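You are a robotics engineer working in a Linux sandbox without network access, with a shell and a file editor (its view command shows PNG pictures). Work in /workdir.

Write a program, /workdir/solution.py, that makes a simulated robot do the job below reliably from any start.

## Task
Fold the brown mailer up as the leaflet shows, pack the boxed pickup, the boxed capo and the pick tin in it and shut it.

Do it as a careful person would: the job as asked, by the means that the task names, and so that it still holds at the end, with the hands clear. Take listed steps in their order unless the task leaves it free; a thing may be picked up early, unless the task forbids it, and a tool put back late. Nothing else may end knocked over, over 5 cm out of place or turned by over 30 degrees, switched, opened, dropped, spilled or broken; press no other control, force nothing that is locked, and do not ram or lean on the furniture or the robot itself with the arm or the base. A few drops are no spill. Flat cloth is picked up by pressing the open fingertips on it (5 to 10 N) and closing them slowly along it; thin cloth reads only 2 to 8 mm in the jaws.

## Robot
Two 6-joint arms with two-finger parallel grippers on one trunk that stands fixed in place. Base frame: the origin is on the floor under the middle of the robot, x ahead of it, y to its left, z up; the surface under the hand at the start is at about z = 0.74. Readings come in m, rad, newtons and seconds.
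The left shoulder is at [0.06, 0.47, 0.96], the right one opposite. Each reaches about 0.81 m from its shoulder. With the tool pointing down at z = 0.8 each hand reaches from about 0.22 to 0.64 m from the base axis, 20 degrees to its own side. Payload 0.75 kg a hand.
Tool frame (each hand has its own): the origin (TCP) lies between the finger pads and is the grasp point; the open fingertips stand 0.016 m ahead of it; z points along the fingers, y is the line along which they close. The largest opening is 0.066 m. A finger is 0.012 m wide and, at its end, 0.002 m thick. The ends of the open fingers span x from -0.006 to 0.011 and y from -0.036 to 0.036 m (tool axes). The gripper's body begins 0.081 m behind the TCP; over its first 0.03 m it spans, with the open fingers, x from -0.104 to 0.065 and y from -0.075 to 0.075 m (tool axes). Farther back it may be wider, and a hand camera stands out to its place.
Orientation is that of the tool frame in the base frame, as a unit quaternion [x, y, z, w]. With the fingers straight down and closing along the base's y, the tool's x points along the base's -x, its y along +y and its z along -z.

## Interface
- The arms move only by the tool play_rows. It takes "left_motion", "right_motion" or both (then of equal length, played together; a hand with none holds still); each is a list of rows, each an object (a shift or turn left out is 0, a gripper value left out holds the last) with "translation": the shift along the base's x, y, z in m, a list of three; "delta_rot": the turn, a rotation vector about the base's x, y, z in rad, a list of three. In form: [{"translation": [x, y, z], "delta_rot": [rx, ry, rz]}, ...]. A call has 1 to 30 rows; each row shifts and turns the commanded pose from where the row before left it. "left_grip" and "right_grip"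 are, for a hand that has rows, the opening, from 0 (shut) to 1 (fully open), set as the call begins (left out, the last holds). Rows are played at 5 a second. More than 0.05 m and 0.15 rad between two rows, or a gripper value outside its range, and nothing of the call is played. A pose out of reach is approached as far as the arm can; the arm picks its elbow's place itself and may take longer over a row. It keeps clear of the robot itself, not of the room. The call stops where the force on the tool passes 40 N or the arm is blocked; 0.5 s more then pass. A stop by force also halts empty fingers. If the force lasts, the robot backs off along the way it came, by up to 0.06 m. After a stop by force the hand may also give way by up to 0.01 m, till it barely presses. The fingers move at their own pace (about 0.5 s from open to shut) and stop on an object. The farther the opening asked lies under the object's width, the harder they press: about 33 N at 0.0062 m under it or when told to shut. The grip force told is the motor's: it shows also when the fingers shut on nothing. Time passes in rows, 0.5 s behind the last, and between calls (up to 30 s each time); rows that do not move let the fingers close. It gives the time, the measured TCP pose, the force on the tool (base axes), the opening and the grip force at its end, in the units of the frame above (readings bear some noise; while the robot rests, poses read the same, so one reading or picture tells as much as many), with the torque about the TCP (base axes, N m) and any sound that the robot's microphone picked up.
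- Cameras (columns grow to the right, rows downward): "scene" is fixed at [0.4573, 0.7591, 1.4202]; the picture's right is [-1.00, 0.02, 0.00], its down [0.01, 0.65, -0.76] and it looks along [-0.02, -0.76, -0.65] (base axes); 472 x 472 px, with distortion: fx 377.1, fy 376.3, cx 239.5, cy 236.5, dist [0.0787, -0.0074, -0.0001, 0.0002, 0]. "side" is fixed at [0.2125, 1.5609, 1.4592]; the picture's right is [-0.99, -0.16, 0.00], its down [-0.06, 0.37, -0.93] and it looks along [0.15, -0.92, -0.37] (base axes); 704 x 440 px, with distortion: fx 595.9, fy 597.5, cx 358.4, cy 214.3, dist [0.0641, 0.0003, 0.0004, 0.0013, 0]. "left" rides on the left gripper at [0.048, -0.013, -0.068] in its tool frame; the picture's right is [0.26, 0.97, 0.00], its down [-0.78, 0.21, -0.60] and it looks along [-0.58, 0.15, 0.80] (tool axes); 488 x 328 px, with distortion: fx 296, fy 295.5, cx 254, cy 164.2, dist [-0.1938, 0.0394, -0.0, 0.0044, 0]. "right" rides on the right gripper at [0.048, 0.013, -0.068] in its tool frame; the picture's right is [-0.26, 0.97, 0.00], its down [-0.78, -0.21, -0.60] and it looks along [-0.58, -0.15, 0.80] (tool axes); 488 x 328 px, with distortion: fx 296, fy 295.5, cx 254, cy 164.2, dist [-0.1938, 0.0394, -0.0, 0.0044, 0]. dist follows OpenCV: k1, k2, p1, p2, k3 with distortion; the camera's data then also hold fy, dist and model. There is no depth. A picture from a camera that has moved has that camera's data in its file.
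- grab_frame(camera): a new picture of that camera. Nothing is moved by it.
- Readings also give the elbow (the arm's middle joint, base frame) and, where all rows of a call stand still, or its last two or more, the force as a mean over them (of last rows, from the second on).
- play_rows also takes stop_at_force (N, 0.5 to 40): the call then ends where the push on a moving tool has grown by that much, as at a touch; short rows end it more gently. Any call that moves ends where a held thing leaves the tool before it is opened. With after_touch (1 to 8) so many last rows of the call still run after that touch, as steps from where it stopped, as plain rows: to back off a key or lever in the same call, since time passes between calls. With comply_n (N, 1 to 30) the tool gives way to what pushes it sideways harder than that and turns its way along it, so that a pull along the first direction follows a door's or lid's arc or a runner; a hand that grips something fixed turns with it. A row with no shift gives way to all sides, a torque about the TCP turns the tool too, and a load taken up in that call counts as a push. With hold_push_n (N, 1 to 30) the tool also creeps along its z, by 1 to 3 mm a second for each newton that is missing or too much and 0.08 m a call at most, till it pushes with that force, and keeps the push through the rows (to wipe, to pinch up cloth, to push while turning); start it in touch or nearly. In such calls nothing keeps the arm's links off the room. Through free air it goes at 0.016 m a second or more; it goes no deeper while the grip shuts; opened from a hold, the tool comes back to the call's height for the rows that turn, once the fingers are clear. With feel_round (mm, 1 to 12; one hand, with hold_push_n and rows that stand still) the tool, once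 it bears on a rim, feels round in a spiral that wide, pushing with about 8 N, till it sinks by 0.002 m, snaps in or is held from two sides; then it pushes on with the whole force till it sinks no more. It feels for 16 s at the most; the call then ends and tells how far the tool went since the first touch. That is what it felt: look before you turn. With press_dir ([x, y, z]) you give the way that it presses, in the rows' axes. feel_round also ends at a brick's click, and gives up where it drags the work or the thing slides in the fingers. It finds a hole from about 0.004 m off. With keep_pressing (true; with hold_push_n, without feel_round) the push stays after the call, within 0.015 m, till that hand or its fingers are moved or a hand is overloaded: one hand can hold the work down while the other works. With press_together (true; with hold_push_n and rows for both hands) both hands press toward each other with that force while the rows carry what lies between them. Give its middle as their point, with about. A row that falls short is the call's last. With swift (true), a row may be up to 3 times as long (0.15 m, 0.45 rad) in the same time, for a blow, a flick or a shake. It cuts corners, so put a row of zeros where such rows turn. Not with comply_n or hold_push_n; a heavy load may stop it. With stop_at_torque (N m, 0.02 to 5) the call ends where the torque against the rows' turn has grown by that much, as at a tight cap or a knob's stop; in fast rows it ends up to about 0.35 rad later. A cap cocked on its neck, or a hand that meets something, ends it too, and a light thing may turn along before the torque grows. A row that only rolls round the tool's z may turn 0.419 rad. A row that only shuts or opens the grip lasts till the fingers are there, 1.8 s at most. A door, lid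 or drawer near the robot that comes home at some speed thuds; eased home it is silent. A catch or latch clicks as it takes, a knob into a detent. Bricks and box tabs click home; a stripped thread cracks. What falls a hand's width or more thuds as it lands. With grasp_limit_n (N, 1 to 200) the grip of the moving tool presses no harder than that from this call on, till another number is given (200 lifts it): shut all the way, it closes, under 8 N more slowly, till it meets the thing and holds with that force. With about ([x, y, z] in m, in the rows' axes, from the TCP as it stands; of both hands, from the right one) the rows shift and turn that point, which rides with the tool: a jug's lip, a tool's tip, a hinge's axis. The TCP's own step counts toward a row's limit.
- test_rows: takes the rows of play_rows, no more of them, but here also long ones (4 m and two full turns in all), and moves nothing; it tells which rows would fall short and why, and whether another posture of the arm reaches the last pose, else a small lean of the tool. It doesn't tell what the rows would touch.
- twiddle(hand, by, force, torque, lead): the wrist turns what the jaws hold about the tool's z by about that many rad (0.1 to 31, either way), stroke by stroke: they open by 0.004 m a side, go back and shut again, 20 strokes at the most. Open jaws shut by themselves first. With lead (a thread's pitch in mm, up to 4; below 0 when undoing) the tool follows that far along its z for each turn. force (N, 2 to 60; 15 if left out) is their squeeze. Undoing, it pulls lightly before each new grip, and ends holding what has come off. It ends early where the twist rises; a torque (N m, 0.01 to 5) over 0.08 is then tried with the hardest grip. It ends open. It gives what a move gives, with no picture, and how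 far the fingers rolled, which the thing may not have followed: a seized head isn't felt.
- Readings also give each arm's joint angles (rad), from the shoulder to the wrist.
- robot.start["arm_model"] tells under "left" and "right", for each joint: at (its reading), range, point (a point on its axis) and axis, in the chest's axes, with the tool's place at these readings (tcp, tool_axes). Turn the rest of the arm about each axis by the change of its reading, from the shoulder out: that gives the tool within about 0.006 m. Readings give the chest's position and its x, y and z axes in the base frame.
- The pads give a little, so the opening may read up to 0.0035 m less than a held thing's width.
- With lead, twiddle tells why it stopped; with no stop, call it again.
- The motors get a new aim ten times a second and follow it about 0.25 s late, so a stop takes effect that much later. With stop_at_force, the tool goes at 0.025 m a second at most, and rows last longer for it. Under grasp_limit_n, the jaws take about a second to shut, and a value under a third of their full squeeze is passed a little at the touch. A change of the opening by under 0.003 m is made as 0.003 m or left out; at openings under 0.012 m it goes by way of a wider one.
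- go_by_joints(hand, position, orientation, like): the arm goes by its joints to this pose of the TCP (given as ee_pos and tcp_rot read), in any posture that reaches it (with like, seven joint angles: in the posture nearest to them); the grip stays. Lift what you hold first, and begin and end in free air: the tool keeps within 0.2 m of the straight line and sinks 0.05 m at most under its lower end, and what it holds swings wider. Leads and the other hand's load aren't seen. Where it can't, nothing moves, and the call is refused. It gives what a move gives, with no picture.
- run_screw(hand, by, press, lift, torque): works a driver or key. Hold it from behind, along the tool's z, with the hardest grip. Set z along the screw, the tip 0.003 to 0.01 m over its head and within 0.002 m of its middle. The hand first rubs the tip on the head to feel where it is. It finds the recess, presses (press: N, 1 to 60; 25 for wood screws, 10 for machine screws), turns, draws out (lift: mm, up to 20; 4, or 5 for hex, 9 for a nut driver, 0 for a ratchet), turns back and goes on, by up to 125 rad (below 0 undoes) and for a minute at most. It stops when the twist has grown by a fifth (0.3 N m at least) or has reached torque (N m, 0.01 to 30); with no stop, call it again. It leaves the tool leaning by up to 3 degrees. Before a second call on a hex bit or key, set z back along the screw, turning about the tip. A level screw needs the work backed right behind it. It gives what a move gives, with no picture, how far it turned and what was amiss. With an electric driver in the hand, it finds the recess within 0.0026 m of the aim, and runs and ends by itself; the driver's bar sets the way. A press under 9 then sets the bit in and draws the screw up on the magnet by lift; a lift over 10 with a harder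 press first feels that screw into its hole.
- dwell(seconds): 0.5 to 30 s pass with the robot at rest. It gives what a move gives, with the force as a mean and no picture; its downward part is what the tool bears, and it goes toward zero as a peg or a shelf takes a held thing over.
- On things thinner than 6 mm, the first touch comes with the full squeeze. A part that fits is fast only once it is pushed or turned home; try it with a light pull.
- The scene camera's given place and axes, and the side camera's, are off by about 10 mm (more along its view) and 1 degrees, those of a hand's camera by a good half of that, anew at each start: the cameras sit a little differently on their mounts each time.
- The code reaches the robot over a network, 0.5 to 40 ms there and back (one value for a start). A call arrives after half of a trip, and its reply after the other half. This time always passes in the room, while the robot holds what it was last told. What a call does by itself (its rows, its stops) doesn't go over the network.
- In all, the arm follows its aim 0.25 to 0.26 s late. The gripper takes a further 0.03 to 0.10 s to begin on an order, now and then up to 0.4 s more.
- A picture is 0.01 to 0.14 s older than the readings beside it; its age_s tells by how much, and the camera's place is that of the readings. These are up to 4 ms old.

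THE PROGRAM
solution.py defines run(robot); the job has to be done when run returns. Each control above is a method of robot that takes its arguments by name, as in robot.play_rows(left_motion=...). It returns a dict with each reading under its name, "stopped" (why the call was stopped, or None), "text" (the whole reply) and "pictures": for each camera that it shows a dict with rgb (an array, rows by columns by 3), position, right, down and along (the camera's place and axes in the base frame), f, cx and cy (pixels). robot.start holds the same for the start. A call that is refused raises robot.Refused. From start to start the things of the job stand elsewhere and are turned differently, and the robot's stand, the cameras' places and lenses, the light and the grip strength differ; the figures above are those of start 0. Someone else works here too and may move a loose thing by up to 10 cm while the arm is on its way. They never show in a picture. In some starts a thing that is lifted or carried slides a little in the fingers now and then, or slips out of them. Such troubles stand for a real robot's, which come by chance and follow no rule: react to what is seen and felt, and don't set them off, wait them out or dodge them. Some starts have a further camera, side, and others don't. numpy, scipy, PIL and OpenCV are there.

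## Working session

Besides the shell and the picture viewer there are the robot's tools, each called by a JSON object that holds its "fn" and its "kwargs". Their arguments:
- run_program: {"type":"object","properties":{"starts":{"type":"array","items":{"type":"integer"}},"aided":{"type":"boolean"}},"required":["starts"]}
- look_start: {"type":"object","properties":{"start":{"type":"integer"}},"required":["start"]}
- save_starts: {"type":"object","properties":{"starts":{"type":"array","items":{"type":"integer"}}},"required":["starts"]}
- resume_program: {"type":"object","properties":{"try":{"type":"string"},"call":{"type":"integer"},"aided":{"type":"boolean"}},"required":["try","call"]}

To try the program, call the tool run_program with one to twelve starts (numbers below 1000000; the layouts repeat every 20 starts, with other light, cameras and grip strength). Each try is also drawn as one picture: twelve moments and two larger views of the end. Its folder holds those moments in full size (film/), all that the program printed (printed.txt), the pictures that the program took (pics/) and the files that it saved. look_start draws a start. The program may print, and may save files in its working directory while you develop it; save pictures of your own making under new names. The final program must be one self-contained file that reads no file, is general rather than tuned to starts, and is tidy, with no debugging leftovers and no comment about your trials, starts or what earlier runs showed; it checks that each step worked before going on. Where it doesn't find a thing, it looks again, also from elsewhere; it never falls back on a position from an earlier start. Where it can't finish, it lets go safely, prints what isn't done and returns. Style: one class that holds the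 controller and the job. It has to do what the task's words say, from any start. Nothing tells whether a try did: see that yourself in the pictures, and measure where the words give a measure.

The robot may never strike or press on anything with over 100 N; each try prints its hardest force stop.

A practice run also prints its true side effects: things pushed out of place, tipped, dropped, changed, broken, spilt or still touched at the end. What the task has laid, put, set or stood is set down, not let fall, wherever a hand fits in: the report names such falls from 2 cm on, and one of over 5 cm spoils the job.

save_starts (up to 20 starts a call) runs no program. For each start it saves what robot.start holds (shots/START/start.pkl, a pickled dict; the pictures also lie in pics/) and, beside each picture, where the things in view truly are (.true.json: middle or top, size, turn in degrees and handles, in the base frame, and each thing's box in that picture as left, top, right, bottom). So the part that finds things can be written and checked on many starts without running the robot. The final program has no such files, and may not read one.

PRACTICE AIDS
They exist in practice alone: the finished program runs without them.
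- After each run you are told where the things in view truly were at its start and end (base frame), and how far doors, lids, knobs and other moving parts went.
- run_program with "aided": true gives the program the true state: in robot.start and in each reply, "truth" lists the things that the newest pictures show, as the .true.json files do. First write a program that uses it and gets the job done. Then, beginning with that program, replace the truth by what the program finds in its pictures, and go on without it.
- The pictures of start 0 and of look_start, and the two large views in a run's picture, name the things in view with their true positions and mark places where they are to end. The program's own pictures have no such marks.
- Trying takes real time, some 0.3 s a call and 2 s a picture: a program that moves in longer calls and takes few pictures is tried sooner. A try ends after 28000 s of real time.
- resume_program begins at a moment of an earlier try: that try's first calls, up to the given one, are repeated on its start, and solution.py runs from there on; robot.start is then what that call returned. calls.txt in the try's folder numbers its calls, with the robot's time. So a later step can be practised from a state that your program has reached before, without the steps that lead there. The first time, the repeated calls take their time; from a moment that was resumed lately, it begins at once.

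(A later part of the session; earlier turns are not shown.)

{"fn": "run_program", "kwargs": {"starts": [133,104,107,202,209,211], "aided": true}}

```text
start 133: the program ran to its end; ended at 1173 s after 694 calls; force stops 0; side effects: order box left back ear is still touched; picture: runs/068_start133/film.png
truly, at the start (base frame, m): brown mailer middle [0.318, 0.037, 0.741], turned -68.0 degrees; boxed pickup middle [0.357, -0.29, 0.76], turned -87.0 degrees; brown mailer inside top [0.321, 0.038, 0.743], turned -68.0 degrees; boxed capo middle [0.511, -0.283, 0.758], turned -87.0 degrees; pick tin middle [0.434, -0.286, 0.757], turned -87.0 degrees; brown mailer front wall middle [0.229, 0.001, 0.741], turned to 0.0 degrees (shut 90.0, open 0.0); brown mailer right front ear middle [0.277, -0.117, 0.741], turned to -0.0 degrees (shut 90.0, open 0.0); brown mailer right outer wall middle [0.369, -0.091, 0.741], turned to 0.0 degrees (shut 90.0, open 0.0); brown mailer back wall middle [0.407, 0.073, 0.741], turned to -0.0 degrees (shut 90.0, open 0.0); red goods board middle [0.432, -0.286, 0.744], turned -87.0 degrees; brown mailer right wall top middle [0.383, -0.126, 0.741], turned to 0.0 degrees (shut 90.0, open 0.0); brown mailer left front ear middle [0.182, 0.12, 0.741], turned to -0.0 degrees (shut 90.0, open 0.0); brown mailer right back ear middle [0.453, -0.046, 0.741], turned to 0.0 degrees (shut 90.0, open 0.0); brown mailer left outer wall middle [0.266, 0.165, 0.741], turned to 0.0 degrees (shut 90.0, open 0.0); brown mailer right inner wall middle [0.397, -0.161, 0.741], turned to 0.0 degrees (shut 90.0, open 0.0); brown mailer left back ear middle [0.358, 0.191, 0.741], turned to 0.0 degrees (shut 90.0, open 0.0)
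truly, at the end (base frame, m): brown mailer middle [0.401, 0.149, 0.741], turned -51.0 degrees; boxed pickup middle [0.357, -0.29, 0.76], turned -87.0 degrees; brown mailer inside top [0.404, 0.152, 0.743], turned -51.0 degrees; boxed capo middle [0.511, -0.283, 0.758], turned -87.0 degrees; pick tin middle [0.434, -0.286, 0.757], turned -87.0 degrees; brown mailer left back ear middle [0.365, 0.246, 0.774], turned to 94.1 degrees (shut 90.0, open 0.0); brown mailer right inner wall middle [0.496, 0.031, 0.799], turned to 9.5 degrees (shut 90.0, open 0.0); brown mailer right wall top middle [0.506, 0.018, 0.766], turned to 89.5 degrees (shut 90.0, open 0.0); brown mailer left outer wall middle [0.315, 0.256, 0.742], turned to 0.8 degrees (shut 90.0, open 0.0); brown mailer right outer wall middle [0.487, 0.043, 0.752], turned to 17.7 degrees (shut 90.0, open 0.0); brown mailer left inner wall middle [0.297, 0.279, 0.783], turned to 8.0 degrees (shut 90.0, open 0.0); brown mailer left wall top middle [0.293, 0.283, 0.746], turned to 90.8 degrees (shut 90.0, open 0.0); brown mailer right front ear middle [0.435, 0.044, 0.778], turned to 84.4 degrees (shut 90.0, open 0.0); brown mailer right back ear middle [0.488, 0.093, 0.774], turned to 92.8 degrees (shut 90.0, open 0.0); brown mailer left front ear middle [0.266, 0.203, 0.774], turned to -10.4 degrees (shut 90.0, open 0.0); brown mailer left lid wing middle [0.371, 0.276, 0.871], turned to 0.3 degrees (shut 90.0, open 0.0)
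truly, parts that move: brown mailer front wall turns from 90 (shut) to 0 (open) degrees: 0 at the start, 0 to 145.9 on the way, 81.4 at the end; brown mailer right front ear turns from 90 (shut) to 0 (open) degrees: -0 at the start, -26.3 to 147.3 on the way, 84.4 at the end; brown mailer right outer wall turns from 90 (shut) to 0 (open) degrees: 0 at the start, 0 to 41.9 on the way, 17.7 at the end; brown mailer back wall turns from 90 (shut) to 0 (open) degrees: -0 at the start, -0.5 to 92.2 on the way, 92.2 at the end; brown mailer right wall top turns from 90 (shut) to 0 (open) degrees: 0 at the start, 0 to 152.4 on the way, 89.5 at the end; brown mailer left front ear turns from 90 (shut) to 0 (open) degrees: -0 at the start, -26.3 to -0 on the way, -10.4 at the end; brown mailer right back ear turns from 90 (shut) to 0 (open) degrees: 0 at the start, 0 to 155.6 on the way, 92.8 at the end; brown mailer left outer wall turns from 90 (shut) to 0 (open) degrees: 0 at the start, -0.1 to 10.6 on the way, 0.8 at the end
TROUBLE 572 the right outer panel stands at 13 degrees ['right_side', 'side_wall', 'expect']
TROUBLE 636 the right outer panel stands at 20 degrees ['right_side', 'side_wall', 'expect']
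TROUBLE 691 the right hand missed the card ['right_side', 'side_wall', 'raise_outer', 'pinch']
last done: folding the right front ear cpu 40

start 104: the program ran to its end; ended at 1231 s after 721 calls; force stops 0; side effects: order box left back ear is still touched; picture: runs/068_start104/film.png
truly, at the start (base frame, m): brown mailer middle [0.401, 0.32, 0.741], turned -100.0 degrees; boxed pickup middle [0.428, -0.061, 0.76], turned 154.0 degrees; brown mailer inside top [0.405, 0.32, 0.743], turned -100.0 degrees; boxed capo middle [0.361, -0.2, 0.758], turned 154.0 degrees; pick tin middle [0.395, -0.13, 0.757], turned 154.0 degrees; brown mailer left outer wall middle [0.426, 0.456, 0.741], turned to 0.0 degrees (shut 90.0, open 0.0); red goods board middle [0.396, -0.129, 0.744], turned 154.0 degrees; brown mailer back wall middle [0.496, 0.303, 0.741], turned to -0.0 degrees (shut 90.0, open 0.0); brown mailer front wall middle [0.307, 0.337, 0.741], turned to 0.0 degrees (shut 90.0, open 0.0); brown mailer left back ear middle [0.517, 0.429, 0.741], turned to 0.0 degrees (shut 90.0, open 0.0); brown mailer left wall top middle [0.433, 0.493, 0.741], turned to 0.0 degrees (shut 90.0, open 0.0); brown mailer left front ear middle [0.331, 0.463, 0.741], turned to -0.0 degrees (shut 90.0, open 0.0); brown mailer right inner wall middle [0.363, 0.111, 0.741], turned to 0.0 degrees (shut 90.0, open 0.0); brown mailer left inner wall middle [0.439, 0.53, 0.741], turned to 0.0 degrees (shut 90.0, open 0.0); brown mailer right outer wall middle [0.377, 0.185, 0.741], turned to 0.0 degrees (shut 90.0, open 0.0); brown mailer lid middle [0.589, 0.286, 0.741], turned to -0.0 degrees (shut 90.0, open 0.0)
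truly, at the end (base frame, m): brown mailer middle [0.404, 0.155, 0.741], turned -52.0 degrees; boxed pickup middle [0.473, -0.09, 0.76], turned 139.0 degrees; brown mailer inside top [0.407, 0.158, 0.743], turned -52.0 degrees; boxed capo middle [0.372, -0.207, 0.758], turned 139.0 degrees; pick tin middle [0.423, -0.149, 0.757], turned 139.0 degrees; brown mailer left back ear middle [0.369, 0.253, 0.774], turned to 92.1 degrees (shut 90.0, open 0.0); brown mailer right wall top middle [0.507, 0.023, 0.769], turned to 85.3 degrees (shut 90.0, open 0.0); brown mailer right inner wall middle [0.497, 0.036, 0.802], turned to 9.9 degrees (shut 90.0, open 0.0); brown mailer left outer wall middle [0.319, 0.264, 0.742], turned to 0.7 degrees (shut 90.0, open 0.0); brown mailer right outer wall middle [0.488, 0.048, 0.753], turned to 20.0 degrees (shut 90.0, open 0.0); brown mailer left inner wall middle [0.301, 0.287, 0.783], turned to 7.6 degrees (shut 90.0, open 0.0); brown mailer left wall top middle [0.298, 0.291, 0.746], turned to 90.2 degrees (shut 90.0, open 0.0); brown mailer right front ear middle [0.436, 0.05, 0.779], turned to 84.2 degrees (shut 90.0, open 0.0); brown mailer left lid wing middle [0.376, 0.283, 0.871], turned to 0.6 degrees (shut 90.0, open 0.0); brown mailer left front ear middle [0.27, 0.212, 0.774], turned to -7.6 degrees (shut 90.0, open 0.0); brown mailer right back ear middle [0.492, 0.096, 0.774], turned to 88.2 degrees (shut 90.0, open 0.0)
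truly, parts that move: brown mailer left outer wall turns from 90 (shut) to 0 (open) degrees: 0 at the start, -0.1 to 13.3 on the way, 0.7 at the end; brown mailer back wall turns from 90 (shut) to 0 (open) degrees: -0 at the start, -0.5 to 92.2 on the way, 92.2 at the end; brown mailer front wall turns from 90 (shut) to 0 (open) degrees: 0 at the start, 0 to 144.1 on the way, 80.2 at the end; brown mailer left back ear turns from 90 (shut) to 0 (open) degrees: 0 at the start, 0 to 150.4 on the way, 92.1 at the end; brown mailer left wall top turns from 90 (shut) to 0 (open) degrees: 0 at the start, 0 to 154.7 on the way, 90.2 at the end; brown mailer left front ear turns from 90 (shut) to 0 (open) degrees: -0 at the start, -21.1 to 0.1 on the way, -7.6 at the end; brown mailer right inner wall turns from 90 (shut) to 0 (open) degrees: 0 at the start, 0 to 23.8 on the way, 9.9 at the end; brown mailer left inner wall turns from 90 (shut) to 0 (open) degrees: 0 at the start, 0 to 19.1 on the way, 7.6 at the end
TROUBLE 592 the right outer panel stands at 13 degrees ['right_side', 'side_wall', 'expect']
TROUBLE 661 the right outer panel stands at 20 degrees ['right_side', 'side_wall', 'expect']
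TROUBLE 718 the right hand missed the card ['right_side', 'side_wall', 'raise_outer', 'pinch']
last done: folding the right front ear cpu 49

start 107: the program ran to its end; ended at 1293 s after 755 calls; force stops 0; side effects: order box left back ear is still touched; picture: runs/068_start107/film.png
truly, at the start (base frame, m): brown mailer middle [0.291, 0.181, 0.741], turned -77.0 degrees; boxed pickup middle [0.328, -0.203, 0.76], turned -51.0 degrees; brown mailer inside top [0.295, 0.182, 0.743], turned -77.0 degrees; boxed capo middle [0.449, -0.107, 0.758], turned -51.0 degrees; pick tin middle [0.389, -0.155, 0.757], turned -51.0 degrees; brown mailer back wall middle [0.384, 0.203, 0.741], turned to -0.0 degrees (shut 90.0, open 0.0); brown mailer lid middle [0.476, 0.224, 0.741], turned to -0.0 degrees (shut 90.0, open 0.0); red goods board middle [0.387, -0.156, 0.744], turned -51.0 degrees; brown mailer left back ear middle [0.354, 0.326, 0.741], turned to 0.0 degrees (shut 90.0, open 0.0); brown mailer left lid wing middle [0.449, 0.339, 0.741], turned to 0.0 degrees (shut 90.0, open 0.0); brown mailer right inner wall middle [0.34, -0.027, 0.741], turned to 0.0 degrees (shut 90.0, open 0.0); brown mailer right back ear middle [0.412, 0.078, 0.741], turned to 0.0 degrees (shut 90.0, open 0.0); brown mailer left outer wall middle [0.259, 0.315, 0.741], turned to 0.0 degrees (shut 90.0, open 0.0); brown mailer right lid wing middle [0.504, 0.11, 0.741], turned to 0.0 degrees (shut 90.0, open 0.0); brown mailer right wall top middle [0.331, 0.009, 0.741], turned to 0.0 degrees (shut 90.0, open 0.0); brown mailer tuck flap middle [0.564, 0.245, 0.741], turned to -0.0 degrees (shut 90.0, open 0.0)
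truly, at the end (base frame, m): brown mailer middle [0.408, 0.162, 0.742], turned -48.0 degrees; boxed pickup middle [0.328, -0.203, 0.76], turned -51.0 degrees; brown mailer inside top [0.411, 0.164, 0.743], turned -48.0 degrees; boxed capo middle [0.449, -0.107, 0.758], turned -51.0 degrees; pick tin middle [0.389, -0.155, 0.757], turned -51.0 degrees; brown mailer left back ear middle [0.365, 0.257, 0.774], turned to 89.7 degrees (shut 90.0, open 0.0); brown mailer right wall top middle [0.521, 0.037, 0.766], turned to 86.2 degrees (shut 90.0, open 0.0); brown mailer right inner wall middle [0.512, 0.048, 0.801], turned to 8.5 degrees (shut 90.0, open 0.0); brown mailer left outer wall middle [0.315, 0.264, 0.742], turned to 0.5 degrees (shut 90.0, open 0.0); brown mailer right outer wall middle [0.5, 0.061, 0.752], turned to 17.8 degrees (shut 90.0, open 0.0); brown mailer left inner wall middle [0.296, 0.285, 0.782], turned to 9.1 degrees (shut 90.0, open 0.0); brown mailer left wall top middle [0.292, 0.289, 0.746], turned to 89.6 degrees (shut 90.0, open 0.0); brown mailer left front ear middle [0.27, 0.208, 0.774], turned to -9.4 degrees (shut 90.0, open 0.0); brown mailer right front ear middle [0.448, 0.059, 0.779], turned to 84.3 degrees (shut 90.0, open 0.0); brown mailer right back ear middle [0.499, 0.11, 0.774], turned to 90.9 degrees (shut 90.0, open 0.0); brown mailer left lid wing middle [0.371, 0.287, 0.871], turned to 0.4 degrees (shut 90.0, open 0.0)
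truly, parts that move: brown mailer back wall turns from 90 (shut) to 0 (open) degrees: -0 at the start, -0.5 to 92.2 on the way, 92.2 at the end; brown mailer lid turns from 90 (shut) to 0 (open) degrees: -0 at the start, -0.2 to 2.6 on the way, -0.2 at the end; brown mailer left back ear turns from 90 (shut) to 0 (open) degrees: 0 at the start, 0 to 153.4 on the way, 89.7 at the end; brown mailer left lid wing turns from 90 (shut) to 0 (open) degrees: 0 at the start, 0 to 0.5 on the way, 0.4 at the end; brown mailer right inner wall turns from 90 (shut) to 0 (open) degrees: 0 at the start, 0 to 21.2 on the way, 8.5 at the end; brown mailer right back ear turns from 90 (shut) to 0 (open) degrees: 0 at the start, 0 to 152.6 on the way, 90.9 at the end; brown mailer left outer wall turns from 90 (shut) to 0 (open) degrees: 0 at the start, -0.1 to 13.7 on the way, 0.5 at the end; brown mailer right lid wing turns from 90 (shut) to 0 (open) degrees: 0 at the start, 0 to 1.2 on the way, 1.2 at the end
TROUBLE 447 the front panel stands at 2 degrees ['front_wall', 'expect']
TROUBLE 635 the right outer panel stands at 13 degrees ['right_side', 'side_wall', 'expect']
TROUBLE 698 the right outer panel stands at 19 degrees ['right_side', 'side_wall', 'expect']
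TROUBLE 752 the right hand missed the card ['right_side', 'side_wall', 'raise_outer', 'pinch']
last done: folding the right front ear cpu 48

start 202: the program ran to its end; ended at 1247 s after 774 calls; force stops 0; side effects: none; picture: runs/068_start202/film.png
truly, at the start (base frame, m): brown mailer middle [0.291, 0.113, 0.741], turned -57.0 degrees; boxed pickup middle [0.605, -0.084, 0.76], turned 132.0 degrees; brown mailer inside top [0.294, 0.115, 0.743], turned -57.0 degrees; boxed capo middle [0.491, -0.187, 0.758], turned 132.0 degrees; pick tin middle [0.548, -0.135, 0.757], turned 132.0 degrees; brown mailer back wall middle [0.371, 0.165, 0.741], turned to -0.0 degrees (shut 90.0, open 0.0); brown mailer right front ear middle [0.28, -0.046, 0.741], turned to -0.0 degrees (shut 90.0, open 0.0); brown mailer right back ear middle [0.439, 0.057, 0.741], turned to 0.0 degrees (shut 90.0, open 0.0); brown mailer right inner wall middle [0.406, -0.066, 0.741], turned to 0.0 degrees (shut 90.0, open 0.0); brown mailer right outer wall middle [0.366, -0.003, 0.741], turned to 0.0 degrees (shut 90.0, open 0.0); brown mailer left back ear middle [0.301, 0.271, 0.741], turned to 0.0 degrees (shut 90.0, open 0.0); brown mailer front wall middle [0.21, 0.061, 0.741], turned to 0.0 degrees (shut 90.0, open 0.0); brown mailer lid middle [0.451, 0.216, 0.741], turned to -0.0 degrees (shut 90.0, open 0.0); brown mailer right wall top middle [0.386, -0.035, 0.741], turned to 0.0 degrees (shut 90.0, open 0.0); brown mailer left outer wall middle [0.216, 0.228, 0.741], turned to 0.0 degrees (shut 90.0, open 0.0); brown mailer right lid wing middle [0.515, 0.117, 0.741], turned to 0.0 degrees (shut 90.0, open 0.0)
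truly, at the end (base frame, m): brown mailer middle [0.388, 0.14, 0.742], turned -62.0 degrees; boxed pickup middle [0.605, -0.084, 0.76], turned 132.0 degrees; brown mailer inside top [0.391, 0.142, 0.743], turned -62.0 degrees; boxed capo middle [0.491, -0.187, 0.758], turned 132.0 degrees; pick tin middle [0.548, -0.135, 0.757], turned 132.0 degrees; brown mailer left front ear middle [0.267, 0.219, 0.774], turned to -11.5 degrees (shut 90.0, open 0.0); brown mailer front wall middle [0.332, 0.11, 0.776], turned to 87.2 degrees (shut 90.0, open 0.0); brown mailer left inner wall middle [0.309, 0.286, 0.782], turned to 11.0 degrees (shut 90.0, open 0.0); brown mailer left back ear middle [0.401, 0.259, 0.784], turned to 92.5 degrees (shut 90.0, open 0.0); brown mailer left outer wall middle [0.323, 0.261, 0.742], turned to 0.6 degrees (shut 90.0, open 0.0); brown mailer left wall top middle [0.306, 0.292, 0.746], turned to 89.7 degrees (shut 90.0, open 0.0); brown mailer right front ear middle [0.407, 0.027, 0.776], turned to 71.4 degrees (shut 90.0, open 0.0); brown mailer left lid wing middle [0.471, 0.318, 0.828], turned to 0.2 degrees (shut 90.0, open 0.0); brown mailer back wall middle [0.465, 0.181, 0.765], turned to 42.2 degrees (shut 90.0, open 0.0); brown mailer lid middle [0.526, 0.214, 0.828], turned to -0.3 degrees (shut 90.0, open 0.0); brown mailer right back ear middle [0.496, 0.082, 0.784], turned to 85.1 degrees (shut 90.0, open 0.0)
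truly, parts that move: brown mailer back wall turns from 90 (shut) to 0 (open) degrees: -0 at the start, -0.5 to 92.2 on the way, 42.2 at the end; brown mailer right front ear turns from 90 (shut) to 0 (open) degrees: -0 at the start, -26.7 to 149.4 on the way, 71.4 at the end; brown mailer right back ear turns from 90 (shut) to 0 (open) degrees: 0 at the start, 0 to 146.7 on the way, 85.1 at the end; brown mailer right inner wall turns from 90 (shut) to 0 (open) degrees: 0 at the start, 0 to 30.8 on the way, 14.9 at the end; brown mailer right outer wall turns from 90 (shut) to 0 (open) degrees: 0 at the start, 0 to 33.8 on the way, 8.6 at the end; brown mailer left back ear turns from 90 (shut) to 0 (open) degrees: 0 at the start, 0 to 154.6 on the way, 92.5 at the end; brown mailer front wall turns from 90 (shut) to 0 (open) degrees: 0 at the start, 0 to 146.1 on the way, 87.2 at the end; brown mailer lid turns from 90 (shut) to 0 (open) degrees: -0 at the start, -0.3 to 3 on the way, -0.3 at the end
TROUBLE 701 the mailer is not to be seen ['left_front_ear', 'bring_by_wall', 'bring', 'look']
TROUBLE 736 the mailer is not to be seen ['look']
TROUBLE 771 the mailer is not to be seen ['look']
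last done: rolling the right side wall cpu 75

start 209: the program ran to its end; ended at 1302 s after 759 calls; force stops 0; side effects: order box left back ear is still touched; picture: runs/068_start209/film.png
truly, at the start (base frame, m): brown mailer middle [0.283, 0.055, 0.741], turned -123.0 degrees; boxed pickup middle [0.256, -0.338, 0.76], turned -35.0 degrees; brown mailer inside top [0.286, 0.053, 0.743], turned -123.0 degrees; boxed capo middle [0.344, -0.212, 0.758], turned -35.0 degrees; pick tin middle [0.3, -0.275, 0.757], turned -35.0 degrees; brown mailer back wall middle [0.364, 0.003, 0.741], turned to -0.0 degrees (shut 90.0, open 0.0); red goods board middle [0.299, -0.277, 0.744], turned -35.0 degrees; brown mailer lid middle [0.443, -0.048, 0.741], turned to -0.0 degrees (shut 90.0, open 0.0); brown mailer left back ear middle [0.432, 0.111, 0.741], turned to 0.0 degrees (shut 90.0, open 0.0); brown mailer right back ear middle [0.293, -0.103, 0.741], turned to 0.0 degrees (shut 90.0, open 0.0); brown mailer left outer wall middle [0.358, 0.171, 0.741], turned to 0.0 degrees (shut 90.0, open 0.0); brown mailer left lid wing middle [0.507, 0.05, 0.741], turned to 0.0 degrees (shut 90.0, open 0.0); brown mailer right lid wing middle [0.379, -0.148, 0.741], turned to 0.0 degrees (shut 90.0, open 0.0); brown mailer right outer wall middle [0.208, -0.061, 0.741], turned to 0.0 degrees (shut 90.0, open 0.0); brown mailer front wall middle [0.203, 0.107, 0.741], turned to 0.0 degrees (shut 90.0, open 0.0); brown mailer left wall top middle [0.379, 0.203, 0.741], turned to 0.0 degrees (shut 90.0, open 0.0)
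truly, at the end (base frame, m): brown mailer middle [0.398, 0.162, 0.741], turned -49.0 degrees; boxed pickup middle [0.256, -0.338, 0.76], turned -35.0 degrees; brown mailer inside top [0.401, 0.165, 0.743], turned -49.0 degrees; boxed capo middle [0.344, -0.212, 0.758], turned -35.0 degrees; pick tin middle [0.3, -0.275, 0.757], turned -35.0 degrees; brown mailer left back ear middle [0.358, 0.259, 0.774], turned to 89.0 degrees (shut 90.0, open 0.0); brown mailer right inner wall middle [0.498, 0.047, 0.801], turned to 10.7 degrees (shut 90.0, open 0.0); brown mailer right wall top middle [0.508, 0.035, 0.767], turned to 86.2 degrees (shut 90.0, open 0.0); brown mailer left outer wall middle [0.308, 0.267, 0.742], turned to 0.4 degrees (shut 90.0, open 0.0); brown mailer right outer wall middle [0.487, 0.059, 0.753], turned to 18.8 degrees (shut 90.0, open 0.0); brown mailer left inner wall middle [0.289, 0.289, 0.782], turned to 7.3 degrees (shut 90.0, open 0.0); brown mailer left wall top middle [0.286, 0.293, 0.746], turned to 90.1 degrees (shut 90.0, open 0.0); brown mailer left front ear middle [0.261, 0.211, 0.774], turned to -12.3 degrees (shut 90.0, open 0.0); brown mailer right front ear middle [0.435, 0.06, 0.778], turned to 87.3 degrees (shut 90.0, open 0.0); brown mailer right back ear middle [0.488, 0.108, 0.774], turned to 90.8 degrees (shut 90.0, open 0.0); brown mailer left lid wing middle [0.364, 0.288, 0.871], turned to 0.5 degrees (shut 90.0, open 0.0)
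truly, parts that move: brown mailer back wall turns from 90 (shut) to 0 (open) degrees: -0 at the start, -0.6 to 92.2 on the way, 92.2 at the end; brown mailer lid turns from 90 (shut) to 0 (open) degrees: -0 at the start, -0.3 to 3 on the way, -0.2 at the end; brown mailer left back ear turns from 90 (shut) to 0 (open) degrees: 0 at the start, 0 to 149.9 on the way, 89 at the end; brown mailer right back ear turns from 90 (shut) to 0 (open) degrees: 0 at the start, 0 to 152.5 on the way, 90.8 at the end; brown mailer left outer wall turns from 90 (shut) to 0 (open) degrees: 0 at the start, -0.1 to 11.5 on the way, 0.4 at the end; brown mailer left lid wing turns from 90 (shut) to 0 (open) degrees: 0 at the start, 0 to 0.6 on the way, 0.5 at the end; brown mailer right lid wing turns from 90 (shut) to 0 (open) degrees: 0 at the start, 0 to 1 on the way, 0.9 at the end; brown mailer right outer wall turns from 90 (shut) to 0 (open) degrees: 0 at the start, 0 to 42.4 on the way, 18.8 at the end
TROUBLE 460 the front panel stands at 7 degrees ['front_wall', 'expect']
TROUBLE 635 the right outer panel stands at 14 degrees ['right_side', 'side_wall', 'expect']
TROUBLE 703 the right outer panel stands at 19 degrees ['right_side', 'side_wall', 'expect']
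TROUBLE 756 the right hand missed the card ['right_side', 'side_wall', 'raise_outer', 'pinch']
last done: folding the right front ear cpu 46

start 211: the program ran to its end; ended at 1068 s after 629 calls; force stops 0; side effects: order box left back ear is still touched; picture: runs/068_start211/film.png
truly, at the start (base frame, m): brown mailer middle [0.321, 0.233, 0.741], turned -106.0 degrees; boxed pickup middle [0.342, -0.241, 0.76], turned -25.0 degrees; brown mailer inside top [0.325, 0.232, 0.743], turned -106.0 degrees; boxed capo middle [0.406, -0.101, 0.758], turned -25.0 degrees; pick tin middle [0.374, -0.171, 0.757], turned -25.0 degrees; brown mailer back wall middle [0.413, 0.206, 0.741], turned to -0.0 degrees (shut 90.0, open 0.0); brown mailer right back ear middle [0.375, 0.084, 0.741], turned to 0.0 degrees (shut 90.0, open 0.0); brown mailer right outer wall middle [0.282, 0.101, 0.741], turned to 0.0 degrees (shut 90.0, open 0.0); brown mailer lid middle [0.504, 0.179, 0.741], turned to -0.0 degrees (shut 90.0, open 0.0); brown mailer front wall middle [0.229, 0.261, 0.741], turned to 0.0 degrees (shut 90.0, open 0.0); brown mailer left back ear middle [0.448, 0.329, 0.741], turned to 0.0 degrees (shut 90.0, open 0.0); brown mailer left outer wall middle [0.36, 0.366, 0.741], turned to 0.0 degrees (shut 90.0, open 0.0); brown mailer right wall top middle [0.271, 0.065, 0.741], turned to 0.0 degrees (shut 90.0, open 0.0); brown mailer right lid wing middle [0.471, 0.066, 0.741], turned to 0.0 degrees (shut 90.0, open 0.0); brown mailer right inner wall middle [0.26, 0.029, 0.741], turned to 0.0 degrees (shut 90.0, open 0.0); red goods board middle [0.373, -0.173, 0.744], turned -25.0 degrees
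truly, at the end (base frame, m): brown mailer middle [0.317, 0.184, 0.742], turned -76.0 degrees; boxed pickup middle [0.342, -0.24, 0.76], turned -25.0 degrees; brown mailer inside top [0.321, 0.185, 0.743], turned -76.0 degrees; boxed capo middle [0.418, -0.059, 0.755], turned -22.0 degrees; pick tin middle [0.374, -0.17, 0.757], turned -25.0 degrees; brown mailer left back ear middle [0.362, 0.296, 0.784], turned to 95.2 degrees (shut 90.0, open 0.0); brown mailer right front ear middle [0.306, 0.075, 0.777], turned to 83.2 degrees (shut 90.0, open 0.0); brown mailer right inner wall middle [0.357, 0.024, 0.783], turned to 10.2 degrees (shut 90.0, open 0.0); brown mailer right outer wall middle [0.351, 0.051, 0.742], turned to 0.6 degrees (shut 90.0, open 0.0); brown mailer right wall top middle [0.359, 0.017, 0.746], turned to 90.1 degrees (shut 90.0, open 0.0); brown mailer left outer wall middle [0.284, 0.318, 0.742], turned to 0.0 degrees (shut 90.0, open 0.0); brown mailer left inner wall middle [0.277, 0.346, 0.782], turned to 11.3 degrees (shut 90.0, open 0.0); brown mailer back wall middle [0.403, 0.206, 0.763], turned to 38.9 degrees (shut 90.0, open 0.0); brown mailer left lid wing middle [0.446, 0.338, 0.823], turned to 0.0 degrees (shut 90.0, open 0.0); brown mailer left wall top middle [0.276, 0.352, 0.745], turned to 88.9 degrees (shut 90.0, open 0.0); brown mailer left front ear middle [0.218, 0.291, 0.774], turned to -12.6 degrees (shut 90.0, open 0.0)
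truly, parts that move: brown mailer back wall turns from 90 (shut) to 0 (open) degrees: -0 at the start, -0.5 to 80.2 on the way, 38.9 at the end; brown mailer right back ear turns from 90 (shut) to 0 (open) degrees: 0 at the start, 0 to 157.7 on the way, 94 at the end; brown mailer right outer wall turns from 90 (shut) to 0 (open) degrees: 0 at the start, 0 to 13.2 on the way, 0.6 at the end; brown mailer lid turns from 90 (shut) to 0 (open) degrees: -0 at the start, -0.1 to 2.9 on the way, -0.1 at the end; brown mailer front wall turns from 90 (shut) to 0 (open) degrees: 0 at the start, 0 to 146.5 on the way, 84.8 at the end; brown mailer left back ear turns from 90 (shut) to 0 (open) degrees: 0 at the start, 0 to 154.1 on the way, 95.2 at the end; brown mailer left outer wall turns from 90 (shut) to 0 (open) degrees: 0 at the start, 0 to 13.9 on the way, 0 at the end; brown mailer right wall top turns from 90 (shut) to 0 (open) degrees: 0 at the start, 0 to 154.5 on the way, 90.1 at the end
TROUBLE 554 the right front ear panel stands at 9 degrees ['right_front_ear', 'expect']
TROUBLE 586 the right hand missed the card ['right_front_ear', 'swing', 'pinch']
TROUBLE 626 the right hand missed the card ['right_front_ear', 'swing', 'pinch']
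last done: creasing the back wall cpu 47
```

```bash
cd /workdir; cat src/c_ops.py
```

```text
    # ---- holding and moving the mailer

    def touch_down(self, hand, pose, within=13):
        """Lower the hand past a pose until something holds it up; gives the pose where that is."""
        for depth in np.arange(-1, within, 1.3):
            before = self.tip(hand)[2, 3]
            self.move(hand, shift(-depth * UP) @ pose, step=3)
            above = self.tip(hand)[2, 3] - self.goal[hand][2, 3]
            if above > 1.5 and before - self.tip(hand)[2, 3] < 0.6:
                return shift(above * UP) @ self.goal[hand]
        raise Trouble(f'the {hand} hand touched nothing')

    def hold(self, hand, pose, force):
        """Press on the card with the shut fingertips."""
        self.travel(hand, shift(14 * UP) @ pose, grip=0)
        self.move(hand, self.touch_down(hand, shift(UP) @ pose, 20), push=-force * UP, least=3)

    def let_go(self, hand, grip=None, back=50):
        lift = 0 if hand in self.pinching else 8
        self.pinching.discard(hand)
        self.move(hand, shift(lift * UP) @ self.goal[hand], push=(0, 0, 0), grip=grip, least=2)
        self.move(hand, self.goal[hand] @ shift(0, 0, -back), step=15)

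    def on_panel(self, panel, grip, folds=None):
        """The pose of a hand that has this grip on a panel, with some folds changed."""
        return self.box @ panel_poses({**self.folds, **(folds or {})})[panel] @ grip

    def pinch(self, hand, pose, wide=46, back=40):
        self.travel(hand, pose @ shift(0, 0, -back), grip=wide)
        self.move(hand, pose, step=10)
        self.move(hand, grip=0, least=4)
        self.peek('pinch', hand)  #DEV
        if self.width(hand) < 0.8:
            raise Trouble(f'the {hand} hand missed the card')
        self.pinching.add(hand)

    def turn(self, hand, panel, fold, angle, step=7):
        """Change a fold with a hand that has pinched a panel."""
        grip = inverse(self.on_panel(panel, np.eye(4))) @ self.goal[hand]
        angles = np.linspace(self.folds[fold], angle, int(abs(angle - self.folds[fold]) / step) + 2)[1:]
        self.unsure.add(fold)
        self.move(hand, *(self.on_panel(panel, grip, {fold: a}) for a in angles), turn=7.5)
        self.folds[fold] = angle

    def slide(self, spot, pose_for):
        """Take the mailer to a spot with the hands that hold it."""
        start = spot_of(self.box)
        count = int(max(abs(spot - start) / (12, 12, 3))) + 1
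        boxes = [on_table(*(start + part * (spot - start))) for part in np.arange(1, count + 1) / count]
        self.box = boxes[-1]
        self.move_hands({hand: [place(box) for box in boxes] for hand, place in pose_for.items()})

    def carry(self, hand, spot):
        grip = inverse(self.box) @ self.goal[hand]
        self.slide(spot, {hand: lambda box: box @ grip})

    def easy_pose(self, hand, point):
        """A pose at a point that leans toward the hand's shoulder as much as its reach needs."""
        x, y, _ = self.shoulder[hand] - point
        bearing = np.degrees(np.arctan2(y, x))
        return hand_pose(point, bearing, np.clip((np.hypot(x, y) - 490) / 5, 0, 48), bearing)

    def drag(self, spot):
        """Move the flat blank with the fingertips of both hands, set wide apart; or with those of one, if only one reaches it."""
        ways = np.swapaxes(apply(on_table(*np.linspace(spot_of(self.box), spot, 3).T), DRAG_POINTS), 0, 1)
        reached = {hand: [way for way in ways if way[:, 0].min() > 238
                          and self.slack(hand, np.array([self.easy_pose(hand, point) for point in way])) > 0.06] for hand in HANDS}
        pairs = [dict(zip(HANDS, pair)) for pair in itertools.product(*reached.values()) if (pair[0] - pair[1])[:, 1].min() > 170]
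        choices = pairs or [{hand: way} for hand in HANDS for way in reached[hand]]
        if not choices:
            raise Trouble('the blank is out of reach')
        middle, points = apply(self.box, (0, 50, 0)), {}
        chosen = min(choices, key=lambda choice: np.linalg.norm(np.mean([way[0] for way in choice.values()], 0) - middle)
                     + abs(np.ptp([way[0, 1] for way in choice.values()]) - 280))
        for hand, way in chosen.items():
            self.hold(hand, self.easy_pose(hand, way[0]), 7)
            points[hand] = apply(inverse(self.box), self.goal[hand][:3, 3])
        for hand, way in chosen.items():
            self.move(hand, push=3 * (way[1] - way[0]) / max(np.linalg.norm(way[1] - way[0]), 6) - 7 * UP)
        self.slide(spot, {hand: lambda box, hand=hand: self.easy_pose(hand, apply(box, points[hand])) for hand in points})
        for hand in points:
            self.let_go(hand)

    # ---- folding a panel up from the table

    def close_lightly(self, hand, pose, force):
        """Make a small move while the jaws close with a light force, and wait until they are still."""
        before = self.width(hand)
        self.move(hand, pose, step=2, grip=20, squeeze=force)
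        while before - self.width(hand) > 0.6:
            before = self.width(hand)
            self.wait(0.5)

    def catch_edge(self, hand, finger, length, enough):
        """Bend a flat panel past its springy range by the friction of one fingertip, which the jaws keep on its edge."""
        tilt = 7
        for attempt, force in enumerate((3.5, 4, 3)):
            outside = finger(0, length + 5, tilt, OPEN)
            self.travel(hand, shift(9 * UP) @ outside, height=15 if attempt else 90, grip=OPEN)
            self.box = shift(UP * (self.touch_down(hand, outside) - outside)[2, 3]) @ self.box
            low = finger(0, length, tilt, OPEN)
            for rise in np.arange(-1.5, 4.5, 0.8):
                self.close_lightly(hand, shift(rise * UP) @ low, force)
            width, lift = self.width(hand), 0
            off = self.goal[hand] @ inverse(finger(3, length, tilt, width))
            for angle in np.arange(5.5, enough + 9, 2.5):
                before = self.width(hand)
                self.close_lightly(hand, shift(lift * UP) @ off @ finger(angle, length, tilt + max(0, angle - 20) / 3, width), force)
                lift = 0.6 * (self.goal[hand] - self.tip(hand))[2, 3] + 0.4 * lift
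                self.line.append(f'{angle:.0f}:{self.now.get(self.watch, 0):.0f}/{self.width(hand):.0f}/{self.reading[hand + "_gripper_force"]:.0f}')  #DEV
                if self.width(hand) < (before - 2 if angle > enough else 24):
                    break
            self.move(hand, grip=OPEN, least=2)
            self.move(hand, finger(angle, length + 10, 15, OPEN), finger(10, length + 10, 15, OPEN), step=10)
            self.peek('caught', hand)  #DEV
            if angle > enough:
                return
        raise Trouble('the edge did not come up')

    def finger_at(self, panel, along, camera):
        """A function that puts the outer finger at an angle and a radius from a flat panel's crease."""
        _, point, way, _ = PANELS[panel]
        frame = shift(*np.add(point, along), 0) @ spin(UP, np.degrees(np.arctan2(way[1], way[0])))
        self.watch = panel  #DEV

        def finger(angle, radius, tilt, width=36):
            place = spin(Y, -angle) @ shift(radius, 0, 0) @ spin(Y, angle + tilt)
            return self.box @ frame @ place @ shift(-width / 2, 0, 0) @ hand_pose((0, 0, 0), camera)

        return finger

    def push_over(self, hand, finger, length, top, tilt, lean, seconds, first=8):
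        """Push a panel up from its raised edge and over to a top angle, so that it comes to rest upright."""
        self.move(hand, *(finger(angle, length, tilt) @ shift(0, 0, np.interp(angle, (8, 25, 66), (7, 13, 21)))
                          for angle in np.linspace(first, 90 - tilt, 8)), step=2.5)
        self.peek('up', hand)  #DEV
        sweep = [finger(angle, length - 21, np.interp(angle, (90, 125), (tilt, lean))) for angle in np.linspace(95 - tilt, top - 4, 10)]
        self.move(hand, *sweep, step=7)
        self.peek('top', hand)  #DEV
        self.wait(seconds)
        self.move(hand, *sweep[::-1], shift(30 * UP) @ finger(65, length - 5, 24), step=12)
        self.peek('free', hand)  #DEV

    def fold_flat(self, hand, panel, along, length, camera, top, lean, seconds):
        finger = self.finger_at(panel, along, camera)
        tilt, first = 8 if 'top' in panel else 24, np.clip(self.folds[panel] - 10, 0, 45)
        self.unsure.add(panel)
        if self.folds[panel] < 7:
            self.catch_edge(hand, finger, length, 37 if 'top' in panel else 22)
            self.move(hand, finger(5, length + 20, tilt), grip=36, step=8)
        else:
            self.travel(hand, finger(first + 5, length + 20, tilt), grip=36)
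        self.move(hand, finger(first + 1.5, length + 5, tilt), step=4)
        self.push_over(hand, finger, length, top, tilt, lean, seconds, first + 8)
        self.folds[panel] = 96 if 'top' in panel else 91

    # ---- folding what stands

    def swing(self, hand, panel, grip, top, seconds, folds=None, rest=85):
        """Pinch a panel and fold it to a top angle, so that it comes to rest square."""
        self.pinch(hand, self.on_panel(panel, grip), wide=40)
        self.folds.update(folds or {})
        self.turn(hand, panel, panel, top)
        self.peek('top', hand)  #DEV
        self.wait(seconds)
        self.turn(hand, panel, panel, rest)
        self.let_go(hand, 25)
        self.peek('free', hand)  #DEV

    def raise_outer(self, hand, slant=45):
        side = SIDE[hand]
        grip = grip_at(216 * side, 8, 90 + 90 * side, side) @ spin(Y, -slant)
        top = self.folds[hand + ' top']

        def pose(outer, undo):
            return self.on_panel(hand + ' inner', grip, {hand + ' outer': outer, hand + ' top': top - undo})

        self.pinch(hand, pose(0, 0))
        self.unsure |= {hand + ' outer', hand + ' top'}
        self.move(hand, *(pose(73 * part, 62 * part) for part in np.linspace(0.1, 1, 10)), push=-side * self.box[:3, 0])
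        self.peek('raised', hand)  #DEV
        self.wait(5)
        self.move(hand, *(pose(73 - 31 * part, 62 - 37 * part) for part in np.linspace(0.2, 1, 5)), push=(0, 0, 0))
        self.let_go(hand, 40)
        self.folds[hand + ' outer'] = 38

    def straddle(self, hand, slant, angle, tilt, radius, width):
        """Open jaws over a side wall, of which the outer finger bears on the wall."""
        side = SIDE[hand]
        wall = self.box @ shift(0, 2.2 * slant - 64, 0) @ spin(UP, 90 - 90 * side) @ shift(103.2, 0, CARD / 2) @ spin(Y, -angle)
        touch = 69.2 if angle + tilt < 90 else radius
        return (wall @ shift(touch, 0, -CARD / 2) @ spin(Y, angle + tilt) @ shift(-width / 2, 0, radius - touch)
                @ hand_pose((0, 0, 0), -90 * side) @ spin(Y, -slant))

    def roll(self, hand, slant):
        first = self.folds[hand + ' outer']
        entry = self.straddle(hand, slant, first - 6, 55, 58, OPEN)
        self.travel(hand, entry @ shift(0, 0, -45), grip=OPEN)
        self.move(hand, entry, step=8)
        self.unsure |= {hand + ' outer', hand + ' top'}
        self.peek('straddle', hand)  #DEV
        self.move(hand, *(self.straddle(hand, slant, angle, np.interp(angle, (55, 90), (55, 42)), 55, OPEN)
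                          for angle in np.linspace(first, 90, 10)), step=6, push=-2 * SIDE[hand] * self.box[:3, 0])
        self.peek('upright', hand)  #DEV
        for tilt, radius, width in ((22, 55, OPEN), (10, 55, 56), (3, 48, 48), (3, 38, 42), (3, 33, 32), (0, 31, 22)):
            self.move(hand, self.straddle(hand, slant, 90, tilt, radius, width), grip=width, step=4, turn=4)
        self.peek('rolled', hand)  #DEV
        self.latch(hand, self.straddle(hand, slant, 90, 0, 30, 14))
        self.folds.update({hand + ' outer': 90, hand + ' top': 90, hand + ' inner': 90})
        self.unsure -= {hand + ' outer', hand + ' top'}

    def latch(self, hand, pose):
        """Squeeze the inner wall home in pulses, for its tabs drag on the floor; then wipe it down until they click."""
        self.clicks = 0
        rocked = spin(self.box[:3, 1], 7 * SIDE[hand], pose[:3, 3]) @ pose
        for _ in range(10):
            self.move(hand, pose, grip=0, least=3, push=(0, 0, 0))
            self.peek('shut', hand)  #DEV
            if self.width(hand) < 9.5:
                break
            if self.width(hand) > 14:
                self.move(hand, rocked, turn=3)
                self.peek('rock', hand)  #DEV
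            self.move(hand, grip=0, squeeze=5, least=3)
            self.move(hand, pose, turn=3)
            self.peek('light', hand)  #DEV
        else:
            raise Trouble('the inner wall did not come home')
        self.move(hand, grip=0, squeeze=5, least=4)
        height = self.tip(hand)[2, 3]
        for force in np.arange(4, 18, 1.5):
            self.move(hand, push=-force * UP, least=2)
            self.peek(f'f{force}', hand)  #DEV
            if height - self.tip(hand)[2, 3] > (5 if self.clicks else 12):
                break
        self.move(hand, push=(0, 0, 0), least=2)
        self.move(hand, grip=0, least=2)
        self.pinching.add(hand)
        self.peek('latched', hand)  #DEV

    def hold_wall(self, hand):
        self.pinch(hand, self.straddle(hand, 33, 90, 0, 42, 10), wide=44, back=55)

    def hold_front(self, hand, x, slant):
        bearing = 90 - 90 * SIDE[hand]
        self.pinch(hand, self.box @ hand_pose((x * SIDE[hand], -60, 50), bearing, slant, bearing), wide=30, back=32)

    # ---- packing

    def goods_grip(self, item, width):
        """A slanted grip across a thing that lies at a pose, rolled only as far as the arm's reach makes necessary."""
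        grips = {(camera, roll): item @ shift(0, 0, max(7, 3 + (width / 2 + 4) * abs(cos_sin(roll)[1]))) @ spin(X, roll)
                 @ hand_pose((0, 0, 0), camera, PACK_SLANT, camera + 180) for camera in (0, 180) for roll in range(-24, 25, 6)}
        slacks = {key: self.slack('right', np.array([grip, shift(35 * UP) @ grip])) for key, grip in grips.items()}
        return grips[max(grips, key=lambda key: min(slacks[key], 0.04) + slacks[key] / 1000 - abs(key[1]) / 5000)]

    def pick(self, name, item, size):
        grip = self.goods_grip(item, size[1])
        self.travel('right', shift(40 * UP) @ grip, grip=OPEN)
        view = self.snap('right')
        if self.share_of(view, cv2.dilate(self.tinted(view, *GOODS[name][1]), np.ones((21, 21))),
                         apply(item, (BLOCK * size)[BLOCK[:, 2] > 0])) < 0.6:
            raise Trouble(f'the {name} is no longer there')
        rolled = abs(grip[2, 1]) > 0.15
        self.move('right', grip, step=8, grip=min(OPEN, size[1] + 12) if rolled else None)
        low = self.touch_down('right', shift(-3 * UP) @ grip, 20)
        if (low - grip)[2, 3] > 4:
            raise Trouble(f'something is in the way beside the {name}')
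        self.move('right', shift((0 if rolled else 4.5) * UP) @ low)
        self.move('right', grip=0, squeeze=14, least=6)
        self.pinching.add('right')
        self.picked_at = low
        self.move('right', shift(25 * UP) @ grip, step=8)
        self.peek('picked', 'right')  #DEV
        self.check_held(name, size)

    def check_held(self, name, size):
        if abs(self.width('right') - size[1]) > 6:
            raise Trouble(f'the {name} is not in the hand')

    def set_down(self, pose):
        """Lower what the right hand holds until it stands, and leave it there."""
        self.move('right', shift(6 * UP) @ pose, step=10)
        self.move('right', self.touch_down('right', pose))
        self.pinching.discard('right')
        self.picked_at = None
        self.move('right', grip=min(self.width('right') + 8, OPEN), least=2)
        self.peek('placed', 'right')  #DEV
        self.move('right', shift(85 * UP) @ self.goal['right'], step=12)

    def place(self, name, size):
        x = GOODS[name][2]
        grip = shift(x, 2, CARD + 7) @ spin(Y, -x / 7) @ hand_pose((0, 0, 0), 90, PACK_SLANT, -90)
        self.travel('right', shift(85 * UP) @ self.box @ grip, height=115)
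        self.check_held(name, size)
        self.look('left')
        self.park('left')
        if not self.lies_at(PACK_SPOT, (25, 25, 8)):
            raise Trouble('the mailer has moved')
        self.move('right', shift(85 * UP) @ self.box @ grip, step=10)
        self.check_held(name, size)
        self.peek('over', 'right')  #DEV
        self.set_down(self.box @ grip)

    # ---- shutting

    def wing_pusher(self, hand, angle, slant=28):
        """Open jaws beside the standing lid, of which the front finger bears on a wing."""
        side = SIDE[hand]
        point = apply(panel_poses({**self.folds, hand + ' wing': angle})[hand + ' wing'], (140 * side, 192, -1))
        return self.box @ hand_pose(point + (0, OPEN / 2, 0), 90 - 90 * side, 90 - slant, 90 - 90 * side)

    def fold_wing(self, hand):
        """Push a wing round with one finger, then squeeze it toward the lid, so that it comes to rest just past square."""
        sweep = [self.wing_pusher(hand, angle) for angle in np.linspace(-25, 120, 14)]
        self.travel(hand, sweep[0], height=170, grip=OPEN)
        self.unsure.add(hand + ' wing')
        self.move(hand, *sweep[1:], step=6)
        self.peek('swept', hand)  #DEV
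        for width, deeper in ((44, 7), (26, 12), (14, 15)):
            self.move(hand, shift(-deeper * SIDE[hand] * self.box[:3, 0]) @ sweep[-1], grip=width, step=3)
        self.peek('top', hand)  #DEV
        self.wait(8)
        self.move(hand, *sweep[:7:-1], sweep[8] @ shift(0, 0, -45), grip=OPEN, step=8)
        self.folds[hand + ' wing'] = 95
        self.peek('free', hand)  #DEV

    def over_lid(self, point, tilt, finger, width):
        """Jaws across the lid's front crease, with the front (-1) or the rear (1) fingertip at a point."""
        return (self.box @ shift(point) @ spin(X, tilt) @ shift(0, -finger * width / 2, 0)
                @ hand_pose((0, 0, 0), 180, SHUT_SLANT, 180))

    def lid_points(self, lid, tuck):
        poses = panel_poses({**self.folds, 'lid': lid, 'tuck': tuck})
        return apply(poses['tuck'], (-15, 289, 0)), apply(poses['lid'], (-15, 211, 0))

    def shut(self, hand):
        """Bow the lid by its tuck flap, squeeze the flap in behind the front wall, and press the lid home."""
        rest = self.folds['tuck']
        self.travel(hand, self.over_lid(self.lid_points(0, rest - 20)[0], 0, -1, 62), height=250, grip=62)
        self.unsure |= {'lid', 'tuck'}
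        for lid, tuck, width in ((0, rest, 62), (5, 82, 62), (10, 99, 56), (18, 103, 46), (30, 108, 46), (42, 111, 46), (55, 112, 46), (68, 112, 46)):
            tilt = max(0, lid + tuck / 2 - 90)
            self.move(hand, self.over_lid(self.lid_points(lid, tuck)[0], tilt, -1, width), grip=width, step=4, turn=4)
            self.folds.update(lid=lid, tuck=tuck)
            self.peek(f'{lid},{tuck},{width:.0f}', hand)  #DEV
        for lid, tilt in ((70, 12), (80, 8), (91, 5)):
            self.move(hand, self.over_lid(self.lid_points(lid, 90)[1], tilt, 1, OPEN), grip=OPEN, step=4, turn=4)
            self.peek(f'{lid}', hand)  #DEV
        self.folds.update(lid=90, tuck=90)
        self.unsure.discard('tuck')
        self.move(hand, push=-8 * UP, least=4)
        self.peek('pressed', hand)  #DEV
        self.wait(15)
        self.let_go(hand)
        self.peek('free', hand, 'side')  #DEV
```

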